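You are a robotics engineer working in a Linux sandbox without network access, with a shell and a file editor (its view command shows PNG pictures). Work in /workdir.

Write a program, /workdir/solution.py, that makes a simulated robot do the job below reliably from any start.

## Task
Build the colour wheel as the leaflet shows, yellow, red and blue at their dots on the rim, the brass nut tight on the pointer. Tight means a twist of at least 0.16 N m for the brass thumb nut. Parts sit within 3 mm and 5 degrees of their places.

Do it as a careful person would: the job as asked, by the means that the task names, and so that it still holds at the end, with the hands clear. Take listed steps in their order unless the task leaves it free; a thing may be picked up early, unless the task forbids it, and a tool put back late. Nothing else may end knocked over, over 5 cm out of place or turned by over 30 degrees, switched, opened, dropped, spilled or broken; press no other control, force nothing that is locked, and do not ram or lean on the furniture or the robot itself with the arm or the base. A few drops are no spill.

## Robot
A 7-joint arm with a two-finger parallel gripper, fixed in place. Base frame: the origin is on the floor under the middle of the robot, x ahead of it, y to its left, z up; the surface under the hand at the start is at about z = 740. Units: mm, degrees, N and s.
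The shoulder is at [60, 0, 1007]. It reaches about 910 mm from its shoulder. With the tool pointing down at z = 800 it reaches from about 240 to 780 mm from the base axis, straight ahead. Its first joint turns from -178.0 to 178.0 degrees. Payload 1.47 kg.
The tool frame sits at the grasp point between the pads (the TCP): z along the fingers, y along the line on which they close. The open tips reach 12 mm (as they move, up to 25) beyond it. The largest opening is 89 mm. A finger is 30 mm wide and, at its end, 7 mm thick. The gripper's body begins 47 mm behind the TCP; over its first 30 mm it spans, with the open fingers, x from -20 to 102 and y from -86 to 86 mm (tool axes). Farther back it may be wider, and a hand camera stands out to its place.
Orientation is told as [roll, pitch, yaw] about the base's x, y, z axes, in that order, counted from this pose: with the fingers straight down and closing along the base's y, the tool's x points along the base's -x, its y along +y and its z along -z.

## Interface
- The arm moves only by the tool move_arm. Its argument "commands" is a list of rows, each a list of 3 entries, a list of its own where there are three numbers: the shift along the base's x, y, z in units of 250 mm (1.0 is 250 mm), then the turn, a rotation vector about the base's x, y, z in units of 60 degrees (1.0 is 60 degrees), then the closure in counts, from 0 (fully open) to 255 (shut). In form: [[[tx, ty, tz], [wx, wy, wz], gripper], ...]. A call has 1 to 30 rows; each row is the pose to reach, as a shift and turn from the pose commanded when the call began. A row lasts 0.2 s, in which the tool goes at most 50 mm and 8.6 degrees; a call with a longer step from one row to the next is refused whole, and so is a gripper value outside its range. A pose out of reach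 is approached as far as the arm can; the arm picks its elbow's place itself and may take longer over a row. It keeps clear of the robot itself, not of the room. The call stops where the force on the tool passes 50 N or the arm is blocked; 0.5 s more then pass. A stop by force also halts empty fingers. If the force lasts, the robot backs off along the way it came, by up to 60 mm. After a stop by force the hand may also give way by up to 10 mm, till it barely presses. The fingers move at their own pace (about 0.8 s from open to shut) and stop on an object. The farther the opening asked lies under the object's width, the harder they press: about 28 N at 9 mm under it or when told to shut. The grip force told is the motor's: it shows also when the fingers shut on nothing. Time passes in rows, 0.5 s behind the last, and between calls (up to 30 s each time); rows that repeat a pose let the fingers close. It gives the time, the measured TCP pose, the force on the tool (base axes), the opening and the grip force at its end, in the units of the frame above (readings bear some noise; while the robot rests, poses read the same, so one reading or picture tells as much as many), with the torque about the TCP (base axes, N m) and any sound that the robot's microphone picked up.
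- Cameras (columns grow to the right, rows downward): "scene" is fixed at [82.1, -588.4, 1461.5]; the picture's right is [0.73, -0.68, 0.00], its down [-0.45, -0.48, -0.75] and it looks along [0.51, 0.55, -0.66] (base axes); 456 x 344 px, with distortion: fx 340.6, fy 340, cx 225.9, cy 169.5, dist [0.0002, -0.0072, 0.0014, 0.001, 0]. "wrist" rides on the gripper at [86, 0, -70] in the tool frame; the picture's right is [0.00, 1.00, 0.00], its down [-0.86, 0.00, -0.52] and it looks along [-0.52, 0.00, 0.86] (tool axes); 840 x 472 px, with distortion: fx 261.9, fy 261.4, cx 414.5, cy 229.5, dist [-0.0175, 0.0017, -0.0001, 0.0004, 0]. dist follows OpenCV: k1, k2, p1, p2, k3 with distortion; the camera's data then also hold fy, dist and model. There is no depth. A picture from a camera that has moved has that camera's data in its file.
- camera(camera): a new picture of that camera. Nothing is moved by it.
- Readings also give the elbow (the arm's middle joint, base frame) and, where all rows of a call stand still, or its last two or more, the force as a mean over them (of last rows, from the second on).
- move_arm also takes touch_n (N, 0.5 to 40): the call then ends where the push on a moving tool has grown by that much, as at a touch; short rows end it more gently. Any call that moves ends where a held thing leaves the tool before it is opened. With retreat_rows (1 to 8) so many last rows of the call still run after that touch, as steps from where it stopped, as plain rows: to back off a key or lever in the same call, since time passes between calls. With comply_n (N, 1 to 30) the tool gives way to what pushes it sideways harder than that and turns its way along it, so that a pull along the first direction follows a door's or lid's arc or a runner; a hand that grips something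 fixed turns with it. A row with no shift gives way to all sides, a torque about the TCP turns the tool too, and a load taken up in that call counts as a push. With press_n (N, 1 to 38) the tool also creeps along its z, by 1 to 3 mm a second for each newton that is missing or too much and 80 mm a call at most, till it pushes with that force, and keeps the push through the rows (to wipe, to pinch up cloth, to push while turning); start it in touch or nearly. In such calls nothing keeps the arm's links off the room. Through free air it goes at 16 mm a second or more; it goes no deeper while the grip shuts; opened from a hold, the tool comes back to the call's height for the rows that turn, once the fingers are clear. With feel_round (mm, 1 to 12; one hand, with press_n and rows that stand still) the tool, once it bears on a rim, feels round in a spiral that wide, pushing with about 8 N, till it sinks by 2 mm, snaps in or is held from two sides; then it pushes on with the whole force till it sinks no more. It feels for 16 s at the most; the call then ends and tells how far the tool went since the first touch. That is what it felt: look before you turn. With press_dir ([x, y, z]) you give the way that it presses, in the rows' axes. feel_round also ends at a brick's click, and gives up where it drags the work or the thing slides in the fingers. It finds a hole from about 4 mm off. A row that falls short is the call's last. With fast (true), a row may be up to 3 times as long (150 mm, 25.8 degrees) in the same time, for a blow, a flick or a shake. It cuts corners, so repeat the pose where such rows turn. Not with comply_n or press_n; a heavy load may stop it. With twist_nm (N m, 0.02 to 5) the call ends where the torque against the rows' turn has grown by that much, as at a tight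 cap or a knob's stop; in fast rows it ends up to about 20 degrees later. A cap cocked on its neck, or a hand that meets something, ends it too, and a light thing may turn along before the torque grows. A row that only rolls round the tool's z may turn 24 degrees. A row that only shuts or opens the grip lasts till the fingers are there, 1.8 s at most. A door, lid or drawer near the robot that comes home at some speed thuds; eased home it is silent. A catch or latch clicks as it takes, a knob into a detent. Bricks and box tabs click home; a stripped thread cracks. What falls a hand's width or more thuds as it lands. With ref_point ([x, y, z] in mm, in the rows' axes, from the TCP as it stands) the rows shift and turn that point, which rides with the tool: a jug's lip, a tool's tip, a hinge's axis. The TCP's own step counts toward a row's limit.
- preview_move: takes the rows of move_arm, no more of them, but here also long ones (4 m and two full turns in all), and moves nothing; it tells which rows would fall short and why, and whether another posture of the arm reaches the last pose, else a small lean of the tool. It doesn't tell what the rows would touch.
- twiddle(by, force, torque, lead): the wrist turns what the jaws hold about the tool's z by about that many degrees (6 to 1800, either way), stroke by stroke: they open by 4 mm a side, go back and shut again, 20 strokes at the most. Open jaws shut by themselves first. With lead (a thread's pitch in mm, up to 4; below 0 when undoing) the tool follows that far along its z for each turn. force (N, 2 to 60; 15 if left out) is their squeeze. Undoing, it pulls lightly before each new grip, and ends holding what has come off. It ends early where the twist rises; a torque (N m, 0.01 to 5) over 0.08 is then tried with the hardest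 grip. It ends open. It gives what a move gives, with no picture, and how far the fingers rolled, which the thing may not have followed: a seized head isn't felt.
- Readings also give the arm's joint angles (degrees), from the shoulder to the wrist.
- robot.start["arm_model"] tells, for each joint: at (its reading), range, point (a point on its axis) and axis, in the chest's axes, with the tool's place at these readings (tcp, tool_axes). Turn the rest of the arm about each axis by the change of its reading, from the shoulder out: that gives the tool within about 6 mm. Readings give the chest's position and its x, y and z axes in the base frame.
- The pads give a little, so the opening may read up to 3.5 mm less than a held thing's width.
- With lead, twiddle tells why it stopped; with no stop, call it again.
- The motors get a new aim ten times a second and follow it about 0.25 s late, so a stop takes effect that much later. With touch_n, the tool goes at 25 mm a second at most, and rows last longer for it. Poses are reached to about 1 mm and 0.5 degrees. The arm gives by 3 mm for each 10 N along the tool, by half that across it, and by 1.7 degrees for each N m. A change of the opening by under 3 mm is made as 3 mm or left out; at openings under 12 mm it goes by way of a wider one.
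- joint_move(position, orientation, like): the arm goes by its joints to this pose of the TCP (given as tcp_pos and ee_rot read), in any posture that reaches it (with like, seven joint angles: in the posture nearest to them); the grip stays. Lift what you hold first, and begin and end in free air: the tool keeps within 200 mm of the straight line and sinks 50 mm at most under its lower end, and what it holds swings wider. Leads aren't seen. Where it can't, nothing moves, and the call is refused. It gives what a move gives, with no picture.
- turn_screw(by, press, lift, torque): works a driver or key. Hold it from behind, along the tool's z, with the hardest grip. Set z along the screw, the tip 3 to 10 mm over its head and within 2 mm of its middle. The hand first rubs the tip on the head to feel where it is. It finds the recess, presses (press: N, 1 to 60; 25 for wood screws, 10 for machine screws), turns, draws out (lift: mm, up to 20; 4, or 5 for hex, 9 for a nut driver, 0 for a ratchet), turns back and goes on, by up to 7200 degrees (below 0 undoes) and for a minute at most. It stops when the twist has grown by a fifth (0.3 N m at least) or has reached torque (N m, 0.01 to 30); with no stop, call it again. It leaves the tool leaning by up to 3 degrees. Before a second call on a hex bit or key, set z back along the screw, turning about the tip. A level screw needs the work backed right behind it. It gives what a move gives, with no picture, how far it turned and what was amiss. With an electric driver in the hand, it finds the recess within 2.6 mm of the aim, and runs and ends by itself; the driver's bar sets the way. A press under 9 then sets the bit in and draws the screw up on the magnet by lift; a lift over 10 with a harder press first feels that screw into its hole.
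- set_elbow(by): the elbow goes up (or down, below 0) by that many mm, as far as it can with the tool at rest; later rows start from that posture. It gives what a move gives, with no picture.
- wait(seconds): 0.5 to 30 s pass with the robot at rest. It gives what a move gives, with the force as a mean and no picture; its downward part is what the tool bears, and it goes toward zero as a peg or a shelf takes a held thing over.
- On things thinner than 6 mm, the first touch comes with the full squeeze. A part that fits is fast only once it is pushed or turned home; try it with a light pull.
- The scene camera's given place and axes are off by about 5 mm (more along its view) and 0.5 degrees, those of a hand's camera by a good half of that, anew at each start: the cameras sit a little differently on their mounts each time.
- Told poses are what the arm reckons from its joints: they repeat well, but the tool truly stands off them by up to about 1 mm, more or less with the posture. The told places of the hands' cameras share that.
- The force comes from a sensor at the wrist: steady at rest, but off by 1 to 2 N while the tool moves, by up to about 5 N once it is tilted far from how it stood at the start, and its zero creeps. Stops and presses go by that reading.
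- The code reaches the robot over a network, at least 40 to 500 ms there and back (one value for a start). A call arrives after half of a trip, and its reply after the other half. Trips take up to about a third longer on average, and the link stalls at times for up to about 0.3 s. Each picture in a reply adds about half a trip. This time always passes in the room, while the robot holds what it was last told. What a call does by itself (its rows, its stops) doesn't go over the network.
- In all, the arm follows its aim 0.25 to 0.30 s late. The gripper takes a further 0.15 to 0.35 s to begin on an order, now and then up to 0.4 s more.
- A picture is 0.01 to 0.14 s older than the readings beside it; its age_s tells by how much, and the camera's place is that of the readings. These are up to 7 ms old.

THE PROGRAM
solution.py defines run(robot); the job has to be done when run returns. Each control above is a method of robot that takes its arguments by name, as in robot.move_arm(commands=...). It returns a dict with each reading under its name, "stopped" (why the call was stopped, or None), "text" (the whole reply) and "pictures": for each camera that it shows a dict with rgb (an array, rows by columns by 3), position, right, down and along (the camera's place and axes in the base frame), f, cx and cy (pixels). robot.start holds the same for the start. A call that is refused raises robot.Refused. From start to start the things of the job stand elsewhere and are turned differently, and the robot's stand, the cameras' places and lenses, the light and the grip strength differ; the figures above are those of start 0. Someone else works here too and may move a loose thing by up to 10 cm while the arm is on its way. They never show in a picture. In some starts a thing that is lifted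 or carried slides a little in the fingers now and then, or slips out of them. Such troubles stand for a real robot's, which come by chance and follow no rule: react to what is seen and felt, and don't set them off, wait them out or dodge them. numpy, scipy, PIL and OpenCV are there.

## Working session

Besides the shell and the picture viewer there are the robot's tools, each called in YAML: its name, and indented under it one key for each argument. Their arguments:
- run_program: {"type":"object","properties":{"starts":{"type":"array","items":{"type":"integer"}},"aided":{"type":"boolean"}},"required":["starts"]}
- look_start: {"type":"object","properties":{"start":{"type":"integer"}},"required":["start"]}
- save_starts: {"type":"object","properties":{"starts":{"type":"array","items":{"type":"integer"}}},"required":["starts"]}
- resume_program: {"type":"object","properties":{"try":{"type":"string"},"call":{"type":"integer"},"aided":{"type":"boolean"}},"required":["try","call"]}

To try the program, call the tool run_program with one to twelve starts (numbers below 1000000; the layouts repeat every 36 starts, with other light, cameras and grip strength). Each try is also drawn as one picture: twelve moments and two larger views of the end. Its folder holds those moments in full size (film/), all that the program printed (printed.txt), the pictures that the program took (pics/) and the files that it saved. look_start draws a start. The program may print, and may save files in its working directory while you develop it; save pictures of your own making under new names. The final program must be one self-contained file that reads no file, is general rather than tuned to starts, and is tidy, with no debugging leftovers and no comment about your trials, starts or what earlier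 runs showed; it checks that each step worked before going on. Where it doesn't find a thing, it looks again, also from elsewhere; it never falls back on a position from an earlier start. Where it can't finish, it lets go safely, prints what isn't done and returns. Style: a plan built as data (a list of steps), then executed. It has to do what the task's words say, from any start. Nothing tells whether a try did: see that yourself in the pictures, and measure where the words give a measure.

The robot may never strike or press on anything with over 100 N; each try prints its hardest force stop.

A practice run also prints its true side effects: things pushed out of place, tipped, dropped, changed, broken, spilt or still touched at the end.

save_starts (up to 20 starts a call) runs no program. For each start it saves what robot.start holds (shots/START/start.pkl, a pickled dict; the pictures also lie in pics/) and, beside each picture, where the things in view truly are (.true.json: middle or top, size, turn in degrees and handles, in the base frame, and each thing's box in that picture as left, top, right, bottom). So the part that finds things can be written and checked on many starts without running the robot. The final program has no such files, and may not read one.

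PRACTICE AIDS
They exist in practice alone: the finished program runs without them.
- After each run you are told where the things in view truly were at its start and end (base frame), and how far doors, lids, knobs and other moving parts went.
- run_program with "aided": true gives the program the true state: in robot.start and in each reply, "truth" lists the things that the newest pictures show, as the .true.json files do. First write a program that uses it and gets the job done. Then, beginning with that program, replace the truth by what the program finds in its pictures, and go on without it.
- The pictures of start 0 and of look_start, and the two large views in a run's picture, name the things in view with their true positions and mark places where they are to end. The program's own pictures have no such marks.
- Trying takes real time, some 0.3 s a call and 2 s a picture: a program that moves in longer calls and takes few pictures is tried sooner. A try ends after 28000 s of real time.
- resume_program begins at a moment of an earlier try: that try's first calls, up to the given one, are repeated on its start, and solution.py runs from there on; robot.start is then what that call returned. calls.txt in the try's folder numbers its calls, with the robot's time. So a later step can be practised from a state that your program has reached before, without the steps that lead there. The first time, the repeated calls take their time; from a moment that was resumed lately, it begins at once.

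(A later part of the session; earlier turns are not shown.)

```bash
cd /workdir && cat mk.sh && wc -l src/* && cat src/a_geometry.py src/b_pictures.py
```

```text
#!/bin/bash
# usage: mk.sh [extra files...]
cd /workdir; cat src/[a-y]_*.py "$@" > solution.py; python -m py_compile solution.py && wc -l solution.py
  192 src/a_geometry.py
  280 src/b_pictures.py
  341 src/c_shapes.py
   95 src/d_arm.py
  327 src/e_bench.py
  306 src/f_job.py
   47 src/g_plan.py
 1588 total
"""Builds the colour wheel of the leaflet: twelve segments, the sleeve, the pointer and the nut.

Everything is measured with the wrist camera. Each part has an edge model that is fitted to the
pictures, on the table before it is taken and in the hand, together with the disc, before it is
set in. Units are mm, degrees and N; poses are 4 x 4 matrices in the base frame.
"""
from collections import Counter, namedtuple
from contextlib import suppress
from functools import cached_property
from itertools import product

import cv2
import numpy as np
from scipy.spatial.transform import Rotation


class Setback(Exception):
    """An attempt has failed in a way that another look and another go can mend."""


# ---------------------------------------------------------------- geometry

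X, Y, Z = np.eye(3)


def frame(rotation=np.eye(3), position=(0, 0, 0)):
    pose = np.eye(4)
    pose[:3, :3], pose[:3, 3] = rotation, position
    return pose


def shift(x=0.0, y=0.0, z=0.0):
    return frame(position=(x, y, z))


def turn(vector):
    """The turn by a rotation vector."""
    return frame(cv2.Rodrigues(np.radians(np.asarray(vector, float)))[0])


def inverse(pose):
    return frame(pose[:3, :3].T, -pose[:3, :3].T @ pose[:3, 3])


def apply(pose, points):
    return np.asarray(points, float) @ pose[:3, :3].T + pose[:3, 3]


def nudged(pose, step, axes=np.eye(3)):
    """The pose shifted by step[:3] and turned on the spot by step[3:], both in the given axes."""
    step = np.asarray(step, float)
    return frame(turn(axes @ step[3:6])[:3, :3] @ pose[:3, :3], pose[:3, 3] + axes @ step[:3])


def difference(goal, pose):
    """The step that nudges pose to goal."""
    rotation = Rotation.from_matrix(goal[:3, :3] @ pose[:3, :3].T)
    return np.r_[goal[:3, 3] - pose[:3, 3], rotation.as_rotvec(degrees=True)]


def length(vector):
    return np.linalg.norm(vector, axis=-1)


def unit(vector):
    return vector / (length(vector)[..., None] + 1e-12)


def wrapped(angle):
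    return (angle + 180) % 360 - 180


def heading(vector):
    return np.degrees(np.arctan2(vector[1], vector[0]))


def angle_between(first, second):
    return np.degrees(np.arccos(np.clip(first @ second, -1, 1)))


def swing(source, target):
    """The rotation vector of the shortest turn from one unit vector to another."""
    return unit(np.cross(source, target)) * angle_between(source, target)


def arc(radius, angles, z=0.0):
    angles = np.radians(angles)
    return np.c_[radius * np.cos(angles), radius * np.sin(angles), np.full(len(angles), float(z))]


def ring(radius, z=0.0, count=36):
    return arc(radius, np.arange(count) * 360 / count, z)


def corners(box):
    return np.stack(np.meshgrid(*box), -1).reshape(-1, 3).astype(float)


def ramp(values, zero, one):
    return np.clip((values - zero) / (one - zero), 0, 1)


def disk(radius):
    return cv2.getStructuringElement(cv2.MORPH_ELLIPSE, (2 * int(radius) + 1,) * 2)


# ---------------------------------------------------------------- the hand and the arm's reach

TIP = 25.0                  # the half-shut fingers end this far beyond the TCP
DOWN = frame(np.diag([-1.0, 1.0, -1.0]))
CAMERA = frame(np.array([[0, -0.8559, -0.5171], [1, 0, 0], [0, -0.5171, 0.8559]]), (86.3, 0, -69.5))
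BODY_BOXES = [((-38, 38), (-60, 60), (-150, -47)),
              ((38, 108), (-30, 30), (-110, -52)),
              ((-55, 55), (-55, 55), (-300, -150))]

TABLE_HEIGHT = 740.0
SHOULDER = np.array([60.0, 0.0, 1007.0])
UPPER_ARM, FOREARM, WRIST_OFFSET, HAND_LENGTH = 297.7, 351.2, 76.0, 247.0


def finger_boxes(opening):
    """Both fingers and their links as (x, y, z) ranges in the tool frame."""
    half = opening / 2
    sections = [(15, half, half + 7, 5, TIP), (15, half, half + 12, -17, 5),
                (17, half - 1, half + 19, -28, -17), (17, half - 1, half + 46, -50, -28)]
    return [((-depth, depth), sorted((side * inner, side * outer)), (back, front))
            for depth, inner, outer, back, front in sections for side in (-1, 1)]


def distance_to(boxes, points):
    """The least distance between some boxes and some points."""
    boxes, points = np.array(boxes, float), points[:, None]
    gaps = np.maximum(boxes[..., 0] - points, points - boxes[..., 1]).clip(0)
    return length(gaps).min(initial=np.inf)


def posture(tool):
    """The joint angles, roughly, that reach a pose with the elbow up; None if it is out of reach."""
    across, along = tool[:3, 0], tool[:3, 2]
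    flange = tool[:3, 3] - HAND_LENGTH * along - SHOULDER
    forearm = unit(flange * [1, 1, 0])
    for _ in range(4):
        bend = unit(forearm - along * (forearm @ along))
        wrist = flange - WRIST_OFFSET * bend
        outward, span = unit(wrist * [1, 1, 0]), np.clip(length(wrist), 100, 645)
        at_shoulder, at_elbow = (np.degrees(np.arccos((a * a + b * b - c * c) / (2 * a * b)))
                                 for a, b, c in ((UPPER_ARM, span, FOREARM),
                                                 (UPPER_ARM, FOREARM, span)))
        shoulder = angle_between(unit(wrist), Z) - at_shoulder - 10.2
        elbow = 202.9 - at_elbow
        forearm = apply(turn(np.cross(Z, outward) * (shoulder + elbow)), Z)
    pitch = angle_between(forearm, along)
    roll = np.degrees(np.arctan2(along @ np.cross(bend, across), bend @ across))
    twist = angle_between(unit(np.cross(forearm, along)), np.cross(Z, outward))
    if 142 < length(wrist) < 630 and pitch > 12 and twist < 100 and abs(roll) < 153:
        return [float(angle) for angle in (heading(wrist), shoulder, 0, elbow, 0, pitch, roll)]
    return None


def to_polar(tool):
    """A tool pose as azimuth, radius, height, two leans and a spin (0: the camera is outermost)."""
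    offset = tool[:3, 3] - SHOULDER
    local = turn(-Z * heading(offset)) @ tool
    lean = swing(-Z, local[:3, 2])
    spin = heading((turn(-lean) @ local)[:3, 0])
    return np.r_[heading(offset), length(offset[:2]), tool[2, 3], lean[:2], spin]


def from_polar(azimuth, radius, z, sideways, inwards, spin):
    return (shift(*SHOULDER[:2]) @ turn(Z * azimuth) @ shift(radius, 0, z)
            @ turn((sideways, inwards, 0)) @ turn(Z * (spin + 180)) @ DOWN)


def rows_needed(start, goal):
    step = difference(goal, start)
    return max(length(step[:3]) / 45, length(step[3:]) / 8)


def eased(rows):
    """Shares of a way that takes so many full rows, for a gentle start and end."""
    return (1 - np.cos(np.linspace(0, np.pi, int(1.6 * rows) + 3)[1:])) / 2


def steps_to(start, goal, count):
    """The poses of a straight move at an even pace."""
    return [nudged(start, difference(goal, start) * k / count) for k in range(1, count + 1)]


def line(start, goal):
    """The poses of a straight move that starts and ends gently."""
    step = difference(goal, start)
    return [nudged(start, share * step) for share in eased(rows_needed(start, goal))]


# ---------------------------------------------------------------- pictures

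Paint = namedtuple("Paint", "hue saturation value tolerance")   # value: as a share of white

WOOD = Paint(29, 0.52, 0.75, 6)
BRASS = Paint(42, 0.62, 0.80, 7)
PAINTS = {
    "large yellow": Paint(47, 0.79, 1.05, 7), "pale yellow": Paint(50, 0.34, 1.08, 10),
    "large orange": Paint(24, 0.73, 1.14, 7), "pale orange": Paint(29, 0.42, 1.05, 8),
    "large red": Paint(1, 0.71, 0.88, 9), "pale red": Paint(5, 0.36, 1.05, 11),
    "large purple": Paint(269, 0.53, 0.70, 16), "pale purple": Paint(273, 0.25, 0.94, 20),
    "large blue": Paint(223, 0.68, 0.86, 14), "pale blue": Paint(215, 0.33, 1.01, 16),
    "large green": Paint(130, 0.55, 0.66, 20), "pale green": Paint(112, 0.24, 0.94, 28),
}


def rgb_of(paint):
    return cv2.cvtColor(np.float32([[paint[:3]]]), cv2.COLOR_HSV2RGB)[0, 0]


def chroma_of(paint):
    """The paint's colour less its grey part."""
    return rgb_of(paint) - rgb_of(paint).mean()


def white_of(picture):
    """The colour that white has in this light, from the nearly grey pixels."""
    pixels = picture["rgb"][:300:3, ::3].reshape(-1, 3).astype(np.float32)
    top = pixels.max(1)
    grey = pixels[(pixels.min(1) > 0.7 * top) & (top > 60) & (top < 250)]
    cast = np.median(grey / grey.mean(1, keepdims=True), 0)
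    return cast * np.percentile(pixels.mean(1), 80)


def told_pose(picture):
    u, _, vt = np.linalg.svd(np.c_[picture["right"], picture["down"], picture["along"]])
    return frame(u @ vt, picture["position"])


class Chart:
    """A square grid on a level plane: rows run along x and columns along y."""

    def __init__(self, centre, half_size, pitch):
        self.pitch, self.z = pitch, centre[2]
        self.xs, self.ys = (centre[k] + np.arange(-half_size[k], half_size[k] + 1e-6, pitch)
                            for k in range(2))
        x, y = np.meshgrid(self.xs, self.ys, indexing="ij")
        self.points = np.stack([x, y, np.full_like(x, self.z)], -1)


class View:
    """A picture of the wrist camera with the poses that camera and tool had."""

    def __init__(self, picture, camera, tool, opening, white):
        self.camera, self.tool, self.opening = camera, tool, opening
        self.focal = np.array([picture["f"], picture.get("fy", picture["f"])])
        self.centre = np.array([picture["cx"], picture["cy"]])
        self.lens = np.array(picture.get("dist", np.zeros(5)), float)
        self.rgb = cv2.GaussianBlur(picture["rgb"] / white, (0, 0), 0.7).astype(np.float32)
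        self.size = self.rgb.shape[:2]
        self.maps = {}

    @property
    def eye(self):
        return self.camera[:3, 3]

    def project(self, points):
        local = (points - self.eye) @ self.camera[:3, :3]
        depth = np.maximum(local[..., 2], 1.0)
        x, y = (np.clip(local[..., k] / depth, -2.5, 2.5) for k in range(2))
        k1, k2, p1, p2, k3 = self.lens
        r2 = x * x + y * y
        gain = 1 + r2 * (k1 + r2 * (k2 + r2 * k3))
        u = x * gain + 2 * p1 * x * y + p2 * (r2 + 2 * x * x)
        v = y * gain + 2 * p2 * x * y + p1 * (r2 + 2 * y * y)
        return np.stack([u, v], -1) * self.focal + self.centre

    def ground(self, pixel, z):
        """The point at height z that a pixel shows."""
        flat = (np.array([[pixel]], float) - self.centre) / self.focal
        ray = self.camera[:3, :3] @ np.r_[cv2.undistortPoints(flat, np.eye(3), self.lens)[0, 0], 1]
        return self.eye + ray * (z - self.eye[2]) / min(ray[2], -1e-3)

    @staticmethod
    def sample(image, pixels, outside=0.0, order=cv2.INTER_LINEAR):
        grid = np.float32(pixels).reshape(len(pixels), -1, 2)
        values = cv2.remap(image, grid, None, order, borderValue=(outside,) * 4)
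        return values.reshape(pixels.shape[:-1] + image.shape[2:])

    def hull(self, points):
        """The indices of the points that make up their convex outline in the picture."""
        return cv2.convexHull(np.float32(self.project(points)), returnPoints=False).ravel()

    def stencil(self, polygons, margin=0):
        """1 inside the given polygons of the room, else 0."""
        mask = np.zeros(self.size, np.uint8)
        for polygon in polygons:
            cv2.fillPoly(mask, [np.int32(self.project(polygon) * 16)], 1, shift=4)
        return np.float32(cv2.dilate(mask, disk(margin)) if margin else mask)

    @cached_property
    def hand(self):
        """1 where the hand hides the room."""
        solids = [apply(self.tool, corners(box)) for box in finger_boxes(self.opening)]
        solids.append(apply(self.tool, corners(((-20, 20), (-90, 90), (-70, -43)))))
        return self.stencil([solid[self.hull(solid)] for solid in solids], 2)

    @cached_property
    def grey(self):
        return self.rgb.mean(2)

    @cached_property
    def hsv(self):
        return cv2.split(cv2.cvtColor(self.rgb, cv2.COLOR_RGB2HSV))

    def tint(self, direction):
        """How much of a colour direction each pixel has."""
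        key = tuple(direction)
        if key not in self.maps:
            self.maps[key] = self.rgb @ np.float32(unit(direction))
        return self.maps[key]

    def likeness(self, paint):
        """0 to 1 for each pixel: whether it shows this paint, lit or shaded."""
        if paint not in self.maps:
            hue, saturation, value = self.hsv
            share = saturation / paint.saturation
            match = (ramp(abs(wrapped(hue - paint.hue)), 1.5 * paint.tolerance, paint.tolerance)
                     * ramp(share, 0.45, 0.7) * ramp(share, 2.1, 1.7)
                     * ramp(share * value / paint.value, 0.15, 0.3))
            self.maps[paint] = np.float32(match)
        return self.maps[paint]

    @cached_property
    def blackness(self):
        """0 to 1 for each pixel: whether it shows something colourless and darker than the mat."""
        _, saturation, value = self.hsv
        return np.float32(ramp(value, 0.50, 0.25) * ramp(saturation, 0.35, 0.2))


# ---------------------------------------------------------------- fitting edge models

# Model points, their outward normals in the picture, and an image that falls off across them.
Edges = namedtuple("Edges", "points normals image")
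Fit = namedtuple("Fit", "pose quality")

FROM_AFAR = ((10, False), (7, False), (4, False), (2.5, True), (1.5, True))
FROM_NEARBY = FROM_AFAR[2:]


def curve_edges(view, pose, points, outward, image):
    """Edges along a level curve of a model."""
    here = view.project(apply(pose, points))
    ahead = unit(view.project(apply(pose, points + 0.2 * np.cross(outward, Z))) - here)
    normals = ahead[:, ::-1] * [-1, 1]
    side = np.sum((view.project(apply(pose, points + 0.2 * outward)) - here) * normals, 1)
    return Edges(points, normals * np.sign(side)[:, None], image)


def outline_edges(view, pose, solid, image, spacing=2.5):
    """Edges along the silhouette of a convex solid."""
    loop = solid[view.hull(apply(pose, solid))]
    loop = np.r_[loop, loop[:1]]
    pixels = view.project(apply(pose, loop))
    steps = np.diff(pixels, axis=0)
    run = np.r_[0, np.cumsum(length(steps))]
    marks = np.arange(spacing / 2, run[-1], spacing)
    side = np.searchsorted(run, marks) - 1
    share = (marks - run[side]) / (run[side + 1] - run[side])
    normals = unit(steps[side])[:, ::-1] * [-1, 1]
    normals *= np.sign(np.sum((pixels[side] - pixels.mean(0)) * normals, 1))[:, None]
    return Edges(loop[side] + share[:, None] * (loop[side + 1] - loop[side]), normals, image)


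def chosen(edges, keep):
    return Edges(edges.points[keep], edges.normals[keep], edges.image)


def unhidden(view, pose, edges, mask):
    """The edges that lie in the picture and off the mask."""
    if not len(edges.points):
        return edges
    return chosen(edges, view.sample(mask, view.project(apply(pose, edges.points)), 1.0) < 0.01)


def match_edges(view, pose, edges, reach):
    """For each edge point the steepest fall of its image within reach pixels along the normal."""
    pixels = view.project(apply(pose, edges.points))
    offsets = np.arange(-reach - 1, reach + 1.01, 0.5)
    lines = pixels[:, None] + offsets[:, None] * edges.normals[:, None]
    along = edges.normals[:, None, ::-1] * [-1, 1]
    profile = sum(view.sample(edges.image, lines + k * along, order=cv2.INTER_CUBIC)
                  for k in (-1, 0, 1)) / 3
    fall, offsets = profile[:, :-2] - profile[:, 2:], offsets[1:-1]
    peaks = (fall[:, 1:-1] >= fall[:, :-2]) & (fall[:, 1:-1] > fall[:, 2:])
    merit = peaks * fall[:, 1:-1] * (1 - 0.3 * (offsets[1:-1] / reach) ** 2)
    best, rows = merit.argmax(1) + 1, np.arange(len(pixels))
    before, peak, after = (fall[rows, best + k] for k in (-1, 0, 1))
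    offset = offsets[best] + 0.25 * (after - before) / np.maximum(2 * peak - before - after, 1e-6)
    found = merit.max(1) > max(0.25 * np.percentile(peak, 75), 0.008)
    targets = pixels + offset[:, None] * edges.normals
    return edges.points[found], edges.normals[found], targets[found]


def fit_model(shape, views, place, spread, stages, blind=None):
    """Finds the x for which place(x, view) lays the shape's edges on those of the views.

    spread tells how far each entry of x is expected from zero. Returns x and the share of the
    visible edge points that were met.
    """
    spread = np.asarray(spread, float)
    x, quality = np.zeros(len(spread)), 0.0
    for reach, fine in stages:
        matches, visible = [], 0
        for view in views:
            pose = place(x, view)
            mask = view.hand if blind is None else np.maximum(view.hand, blind)
            sets = [unhidden(view, pose, edges, mask) for edges in shape.edges(view, pose, fine)]
            visible += sum(len(edges.points) for edges in sets)
            found = [match_edges(view, pose, edges, reach) for edges in sets if len(edges.points)]
            if found:
                matches.append((view, *map(np.concatenate, zip(*found))))
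        if sum(len(match[1]) for match in matches) < 12:
            return x, 0.0

        def misses(guess):
            return np.concatenate([
                np.sum((view.project(apply(place(guess, view), points)) - targets) * normals, 1)
                for view, points, normals, targets in matches])

        miss = misses(x)
        slopes = np.array([(misses(x + step) - miss) / 0.01 for step in 0.01 * np.eye(len(x))]).T
        for _ in range(4):
            weighted = slopes.T / (1 + (3 * miss / reach) ** 2)
            x = x - np.linalg.solve(weighted @ slopes + np.diag(spread ** -2),
                                    weighted @ miss + x / spread ** 2)
            miss = misses(x)
        quality = np.sum(np.exp(-0.5 * (miss / 0.75) ** 2)) / visible
    return x, quality


def fit_pose(shape, views, guess, spread, stages=FROM_AFAR, axes=np.eye(3), blind=None):
    """The pose near guess that suits the views best."""
    x, quality = fit_model(shape, views, lambda x, _: nudged(guess, x, axes), spread, stages, blind)
    return Fit(nudged(guess, x, axes), quality)


def best_of(fits):
    return max(fits, key=lambda fit: fit.quality, default=Fit(None, 0.0))


def match_template(image, chart, outline, turns, count=4):
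    """The places (score, pose) where a flat outline covers a bright patch of a chart's image."""
    radius = int(length(outline[:, :2]).max() / chart.pitch) + 5
    slack = radius // 2
    kernels = []
    for angle in turns:
        inside = np.zeros((2 * radius + 1,) * 2, np.uint8)
        polygon = apply(turn(Z * angle), outline)[:, 1::-1] / chart.pitch + radius
        cv2.fillPoly(inside, [np.int32(polygon * 16)], 1, shift=4)
        border = cv2.dilate(inside, disk(4)) - cv2.dilate(inside, disk(1))
        kernels.append(np.float32(inside / inside.sum() - border / border.sum()))
    density = (cv2.filter2D(image, -1, kernels[0]) if len(kernels) == 1
               else cv2.GaussianBlur(image, (0, 0), radius / 2.5))
    padded = np.pad(image, radius + slack)
    places = []
    for _ in range(count):
        row, column = np.unravel_index(density.argmax(), density.shape)
        if density[row, column] < 0.03:
            break
        cv2.circle(density, (int(column), int(row)), radius, 0, -1)
        size = 2 * (radius + slack) + 1
        window = padded[row:row + size, column:column + size]
        scores = np.array([cv2.matchTemplate(window, kernel, cv2.TM_CCORR) for kernel in kernels])
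        k, i, j = np.unravel_index(scores.argmax(), scores.shape)
        position = chart.points[row, column] + chart.pitch * np.array([i - slack, j - slack, 0])
        places.append((scores.max(), shift(*position) @ turn(Z * turns[k])))
    return places
```

```bash
cd /workdir && cat src/c_shapes.py
```

```text
# ---------------------------------------------------------------- the things on the bench

def prism(outline, bottom, top, layers=2):
    return np.concatenate([outline + Z * z for z in np.linspace(bottom, top, layers)])


def between(start, end, count):
    return np.linspace(start, end, count + 2)[1:-1]


def polygon(vertices, spacing):
    """Points on the sides of a counter-clockwise polygon, and the outward normals there."""
    vertices = np.array([(x, y, 0.0) for x, y in vertices])
    sides = list(zip(vertices, np.roll(vertices, -1, 0)))
    points = [between(start, end, int(length(end - start) / spacing)) for start, end in sides]
    normals = [unit(np.cross(end - start, Z)) for start, end in sides]
    return np.concatenate(points), np.repeat(normals, [len(side) for side in points], 0)


class Board:
    """The dark work board under the disc. The origin lies in the middle of its top."""

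    HALF_SIZE, THICKNESS = (160, 440), 9.0
    UNDER_DISC = shift(22, 0, -23)

    def __init__(self):
        x, y = self.HALF_SIZE
        self.outline, self.outward = polygon([(x, -y), (x, y), (-x, y), (-x, -y)], 8)
        # The hand keeps off the leaflet that leans behind the board and off the wall at its left.
        leaflet = [(x + 28 + 0.3 * z, across, z)
                   for across in range(-345, 346, 15) for z in range(0, 330, 15)]
        wall = [(along, y + 210, z) for along in range(-400, 300, 25) for z in range(0, 500, 25)]
        self.surroundings = np.array(leaflet + wall, float)

    def edges(self, view, pose, fine):
        return [curve_edges(view, pose, self.outline, self.outward, view.tint(-np.ones(3)))]


class Disc:
    """The origin lies in the middle, level with the ribs; x points to the yellow dot."""

    RADIUS, POCKET_DEPTH, POST_HEIGHT = 135.0, 7.0, 52.0
    DOTS = {"large yellow": 0, "large blue": 120, "large red": -120}

    def __init__(self):
        points, outward = [], []
        for sector in range(0, 360, 60):
            for radius, sense, count in ((self.RADIUS, 1, 14), (120.7, -1, 12), (74.9, 1, 8),
                                         (70.8, -1, 8), (27, 1, 4)):
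                angles = sector + between(-26, 26, count)
                points.append(arc(radius, angles))
                outward.append(arc(sense, angles))
            for side in (-1, 1):
                rib = turn(Z * (sector + 30))
                radii = np.r_[between(28, 69, 6), between(76, 119, 6)]
                points.append(apply(rib, np.outer(radii, X) + 2.0 * side * Y))
                outward.append(apply(rib, np.tile(side * Y, (len(radii), 1))))
        self.points, self.outward = np.concatenate(points), np.concatenate(outward)
        self.cloud = np.r_[self.points, prism(ring(self.RADIUS, 0, 120), -20, 0, 3),
                           prism(ring(4, 0, 6), 0, self.POST_HEIGHT, 14)]

    def edges(self, view, pose, fine):
        return [curve_edges(view, pose, self.points, self.outward, view.grey)]

    def dot_strength(self, view, pose):
        """0 to 3: how clearly the three dots show at their places."""
        return sum(view.sample(view.likeness(PAINTS[name]),
                               view.project(apply(pose, arc(128, [angle]) + ring(2.5, 0, 6)))).mean()
                   for name, angle in self.DOTS.items())

    def sighting(self, view, chart):
        """Where on a chart a view shows the bright rim, turned by its dots; else None."""
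        image = view.sample(view.grey, view.project(chart.points))
        reach = int(150 / chart.pitch)
        radii = length(np.mgrid[-reach:reach + 1, -reach:reach + 1].T * chart.pitch)
        rim, beyond = abs(radii - 128) < 6, abs(radii - 143) < 6
        contrast = cv2.filter2D(image, -1, np.float32(rim / rim.sum() - beyond / beyond.sum()))
        centre = chart.points[np.unravel_index(contrast.argmax(), contrast.shape)]
        poses = [shift(*centre) @ turn(Z * angle) for angle in np.arange(0, 360, 1.5)]
        pose = max(poses, key=lambda pose: self.dot_strength(view, pose))
        return pose if self.dot_strength(view, pose) > 1.0 else None


# tool: its pose in the frame of a part; width and opening: between the fingers, shut and on their
# way; exact: whether the part can be set in from this grasp.
Grasp = namedtuple("Grasp", "tool width opening exact cost")


class Part:
    """A loose part, whose z axis points up when it is seated. Each kind has:

    solids       convex point sets that make it up
    outline      its shape from above, and the turns at which to look for that
    rests        the ways in which it may lie
    symmetries   the turns that leave it as it is
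    width        what the fingers measure when they hold it
    holds        leans of the tool against its axis, each with the x and z of the fingertips
    spins        the turns of the tool about its axis with which it can be held
    pinches      other places to take it: points of its surface, and the line to close along
    seat         its place in the frame of the disc
    entry        how far above the seat it first meets the ribs or the post
    thread       how far above the seat it stays until it is screwed down
    """

    pose, seated, fast = None, False, False
    views = ()      # the pictures that show it where it lies now
    turns, spins, poor_spins = [0], [0], []
    rests = symmetries = [np.eye(4)]
    can_lie, play, thread, most_lean = False, 0.05, 0.0, 10

    @cached_property
    def cloud(self):
        return np.concatenate(self.solids)

    @cached_property
    def radius(self):
        return length(self.cloud[:, :2]).max()

    @cached_property
    def grasps(self):
        return [Grasp(turn(Z * spin) @ shift(x=sense * x, z=z) @ turn(-Y * sense * lean) @ DOWN
                      @ shift(z=-TIP), self.width, self.width + 19, lean <= self.most_lean,
                      0.08 * lean + (abs(spin) in self.poor_spins))
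                for lean, x, z in self.holds for spin in self.spins
                for sense in ((1, -1) if lean else (1,))]

    def makeshifts(self):
        """Grasps that serve to get it out of a bad spot or pose."""
        grasps = []
        for (points, closing), angle in product(self.pinches, range(0, 360, 15)):
            axes = turn(swing(Y, closing)) @ turn(Y * angle)
            if (self.pose @ axes)[2, 2] > -0.4:
                continue
            cloud, points = apply(axes.T, self.cloud), apply(axes.T, points)
            one, other = points[points[:, 1].argmax()], points[points[:, 1].argmin()]
            width, (x, y, _) = (one - other)[1], (one + other) / 2
            skew = angle_between(unit(one - other), Y)
            for offset, depth in product((0, -10, 10), (8, 4)):
                tip = np.array([x + offset, y, max(one[2], other[2]) + depth])
                local = cloud - tip
                covered = local[(abs(local[:, 0]) < 16) & (local[:, 2] < 1)]
                if np.all(abs(covered[:, 1]) < width / 2 + 2) and np.all(covered[:, 2] > -50):
                    cost = 0.08 * skew + 0.1 * abs(offset) + 0.4 * (8 - depth)
                    grasps += [Grasp(axes @ shift(*tip - TIP * Z) @ turn(Z * spin),
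                                     width, width + 11, False, cost) for spin in (0, 180)]
        return grasps

    def restings(self):
        """Ways to put it down, the most useful first. A flat part let go aslant falls flat."""
        aslant = turn(-Y * 45) @ turn(-Z * heading(self.pose[2]))
        return [np.eye(4), turn(Y * 90) if self.can_lie else aslant, frame(self.pose[:3, :3])]

    def is_edge_on(self, view, pose):
        return not self.can_lie and abs(unit(apply(inverse(pose), view.eye))[2]) < 0.3

    def likeness(self, view):
        return view.likeness(self.paint)

    def image(self, view, fine):
        return view.tint(chroma_of(self.paint)) if fine else self.likeness(view)

    def sightings(self, view, chart):
        """Places (score, pose) on a chart where a view shows a patch of its colour and size."""
        image = view.sample(self.likeness(view) * (1 - view.hand), view.project(chart.points))
        return match_template(image, chart, self.outline, self.turns)

    def silhouette(self, view, pose, solids=None):
        placed = [apply(pose, solid) for solid in solids or self.solids]
        return [solid[view.hull(solid)] for solid in placed]

    def hole_edges(self, view, pose, radius, z):
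        """The rim of a dark hole in the end face at z, if that face is turned to the camera."""
        seen = np.sign(z) * unit(apply(inverse(pose), view.eye) - Z * z)[2] > 0.35
        edges = curve_edges(view, pose, ring(radius, z, 24), ring(-1, 0, 24), view.grey)
        return chosen(edges, np.full(24, seen))

    def plate_edges(self, view, pose, fine, top, foot):
        """The silhouette of a plate: the farther rim where its wall faces the camera."""
        eye = apply(inverse(pose), view.eye)
        facing = np.sum((eye - self.outline) * self.outward, 1) > 0
        upper, lower = (self.outline + Z * z for z in ((top, foot) if eye[2] > 0 else (foot, top)))
        edges = curve_edges(view, pose, np.where(facing[:, None], lower, upper), self.outward,
                            self.image(view, fine))
        wall = view.project(apply(pose, upper)) - view.project(apply(pose, lower))
        wall = abs(np.sum(wall * edges.normals, 1))
        blurred = facing & (wall > 0.8) & (wall < 3.5)
        return chosen(edges, ~(blurred & fine))


class Segment(Part):
    """The origin lies at the foot of the knob; x points away from the middle of the wheel."""

    RADII = {"large": (76.0, 98.0, 120.0), "pale": (28.0, 49.0, 70.0)}      # inner, knob, outer
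    HEADINGS = {"yellow": 0, "orange": -60, "red": -120, "purple": 180, "blue": 120, "green": 60}
    # With these spins the fingers hide much of the plate from the camera.
    POOR_SPINS = {"large": (15, 105, 135, 150), "pale": (0, 30, 105, 120, 135, 150, 165)}
    THICKNESS, INSET = 9.8, 2.8

    width, entry, play = 12.8, Disc.POCKET_DEPTH, 0.3
    holds = [(0, 0, 1.8), (10, 2, 4.4), (19, 5, 6.7), (28, 7, 8.8), (42, 9, 11.8)]
    turns, spins = range(0, 360, 10), range(-165, 181, 15)
    rests = [np.eye(4)] + [turn(axis) for axis in np.r_[ring(16, 0, 5), ring(38, 0, 6)]]

    def __init__(self, name):
        size, colour = name.split()
        inner, knob, outer = self.RADII[size]
        self.name, self.paint, self.poor_spins = name, PAINTS[name], self.POOR_SPINS[size]
        self.seat = (turn(Z * self.HEADINGS[colour])
                     @ shift(x=knob, z=self.THICKNESS - Disc.POCKET_DEPTH))

        def rim(radius, shares):
            return arc(radius, shares * (30 - np.degrees(np.arcsin(self.INSET / radius))))

        far, near = (between(-1, 1, int(radius / 2.5)) for radius in (outer, inner))
        left, right = (between(*(rim(radius, np.array([side]))[0] for radius in (outer, inner)), 16)
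                       for side in (1, -1))
        self.outline = np.r_[rim(outer, far), left, rim(inner, -near), right[::-1]] - knob * X
        self.outward = np.r_[unit(rim(outer, far)), arc(1, [120] * 16),
                             -unit(rim(inner, -near)), arc(1, [-120] * 16)]
        self.tops = [np.concatenate([rim(radius, np.linspace(start, start + 0.5, 4))
                                     for radius in np.linspace(inner, outer, 5)]) - knob * X
                     for start in (-1, -0.5, 0, 0.5)]
        self.knob = np.r_[prism(ring(6.4, 0, 28), 0, 13, 3), ring(4, 17.4, 28)]
        self.solids = [prism(top, -self.THICKNESS, 0) for top in self.tops] + [self.knob]
        faces = [point - 6 * normal for point, normal in zip(self.outline[::5], self.outward[::5])]
        self.pinches = [(prism(point[None], -self.THICKNESS, 0), Z) for point in faces]
        for angle, roll in product((0, -12, 12), (10, -10, 25, -25, 40, -40)):
            rims = np.r_[arc(inner, [angle]), arc(outer, [angle])] - knob * X
            self.pinches.append((prism(rims, -self.THICKNESS, 0),
                                 apply(turn(Z * angle) @ turn(Y * roll), X)))

    def restings(self):
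        """If it can't be turned knob up, it is easiest to take again with its outer rim raised."""
        *knob_up, as_it_is = super().restings()
        return [*knob_up, turn(-Y * 35) @ turn(X * 180), as_it_is]

    def knob_contrast(self, view, pose):
        """How much the place of the knob stands out from the plate, were it knob up."""
        knob = view.stencil(self.silhouette(view, pose, [self.knob])) * (1 - view.hand)
        plate = view.stencil(self.silhouette(view, pose, self.tops)) * (1 - view.hand)
        knob, plate = view.rgb[knob * plate > 0], view.rgb[plate > knob]
        if min(len(knob), len(plate)) < 15:
            return None
        paint = np.median(plate, 0)
        return np.percentile(length(knob - paint), 35) / length(paint)

    def silhouette(self, view, pose, solids=None):
        exposed = self.tops + [self.knob] if self.seated else None
        return super().silhouette(view, pose, solids or exposed)

    def edges(self, view, pose, fine):
        rim = self.plate_edges(view, pose, fine, -0.8, -1.3 if self.seated else -8.7)
        if apply(inverse(pose), view.eye)[2] < 0:
            return [rim]
        sets = [unhidden(view, pose, rim, view.stencil(self.silhouette(view, pose, [self.knob]), 2))]
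        if fine:
            contrast = 0.75 * rgb_of(WOOD) - rgb_of(self.paint)
            knob = outline_edges(view, pose, self.knob, view.tint(contrast))
            plate = cv2.erode(view.stencil(self.silhouette(view, pose, self.tops)), disk(3))
            sets.append(unhidden(view, pose, knob, 1 - plate))
        return sets


class Sleeve(Part):
    """The origin lies in its middle."""

    name, paint, can_lie = "sleeve", WOOD, True
    solids, outline = [prism(ring(11, 0, 48), -14.5, 14.5, 4)], ring(13)
    rests = [np.eye(4)] + [turn(Z * angle) @ turn(Y * 90) for angle in range(0, 180, 30)]
    symmetries = [turn(Z * angle) @ turn(X * flip) for flip in (0, 180) for angle in range(0, 360, 30)]
    holds = [(0, 0, -3.5), (10, 0, -3), (19, 0, -2), (30, -3.5, -4.5), (60, 1.7, 3), (90, 5, 0)]
    pinches = [(np.outer((-14.5, 14.5), Z), Z)] + [
        (np.outer((-11, 11), closing) + Z * z, closing)
        for closing in arc(1, range(0, 180, 15)) for z in (-7, 7)]
    width, seat, entry = 21.9, shift(z=14.5), Disc.POST_HEIGHT

    def edges(self, view, pose, fine):
        sets = [outline_edges(view, pose, self.solids[0], self.image(view, fine))]
        if fine and not self.seated:
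            sets += [self.hole_edges(view, pose, 4.3, z) for z in (-14.5, 14.5)]
        return sets


class Pointer(Part):
    """The origin lies in the middle of its hole; x runs along it."""

    name = "pointer"
    outline, outward = polygon([(100, 0), (20, 12), (-20, 12), (-100, 0), (-20, -12), (20, -12)], 3)
    solids = [prism(outline, -4, 4)]
    turns, symmetries = range(0, 180, 4), [turn(axis * 180) for axis in (0 * X, X, Y, Z)]
    rests = [np.eye(4), turn(Y * 8), turn(-Y * 8)] + [
        shift(x=x) @ turn(X * roll) for x in (0, -20, 20) for roll in (90, 45, -45)]
    holds = [(0, 0, -2.2), (19, 0, 2.7)]
    pinches = ([(prism(np.array([(x, y, 0)]), -4, 4), Z) for x in range(-60, 61, 15) for y in (-4, 4)]
               + [(np.outer((-half, half), Y) + X * x, Y)
                  for x, half in ((0, 12), (-50, 9.5), (50, 9.5))])
    width, seat, entry = 24.0, shift(z=29 + 4) @ turn(Z * 90), Disc.POST_HEIGHT - 29

    def likeness(self, view):
        return view.blackness

    def image(self, view, fine):
        return view.tint(-np.ones(3))

    def edges(self, view, pose, fine):
        if self.is_edge_on(view, pose):
            return [outline_edges(view, pose, self.cloud, self.image(view, fine))]
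        sets = [self.plate_edges(view, pose, fine, 3.5, -3.6)]
        if fine and not self.seated:
            sets += [self.hole_edges(view, pose, 4.2, z) for z in (-4, 4)]
        return sets


class Nut(Part):
    """The origin lies in the middle of its eight-lobed head; the shank points down."""

    LOBES = np.arange(22.5, 360, 45)

    name, paint, can_lie = "nut", BRASS, True
    solids = [np.r_[prism(arc(12.6, LOBES), -6, 6.3, 3), arc(11.7, LOBES, 7.1), ring(7, 7.9, 16)],
              prism(ring(7, 0, 32), -13, -6)]
    outline = ring(13)
    rests = ([turn(Z * angle) @ turn(Y * pitch) for pitch in (0, 180) for angle in (0, 22)]
             + [turn(Z * angle) @ turn(Y * 90) for angle in range(0, 360, 30)])
    symmetries = [turn(Z * angle) for angle in range(0, 360, 45)]
    holds = [(0, 0, -3.5), (10, 0, -3), (19, 0, -2), (30, -2.5, -3.5), (60, 2.5, 2), (90, 5, 0),
             (120, 3, -6.5), (180, 0, -4)]
    pinches = [(np.outer((-13, 7.9), Z), Z)] + [
        (np.outer((-12.3, 12.3), closing), closing) for closing in arc(1, range(0, 180, 15))]
    width, seat, entry = 25.0, shift(z=29 + 8 + 13), Disc.POST_HEIGHT - 29 - 8
    thread, most_lean = 7.5, 0

    def edges(self, view, pose, fine):
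        sets = [unhidden(view, pose, outline_edges(view, pose, solid, self.image(view, fine)),
                         view.stencil(self.silhouette(view, pose, [other])))
                for solid, other in (self.solids, self.solids[::-1])]
        if fine:
            sets.append(self.hole_edges(view, pose, 4.0, -13))
        return sets
```

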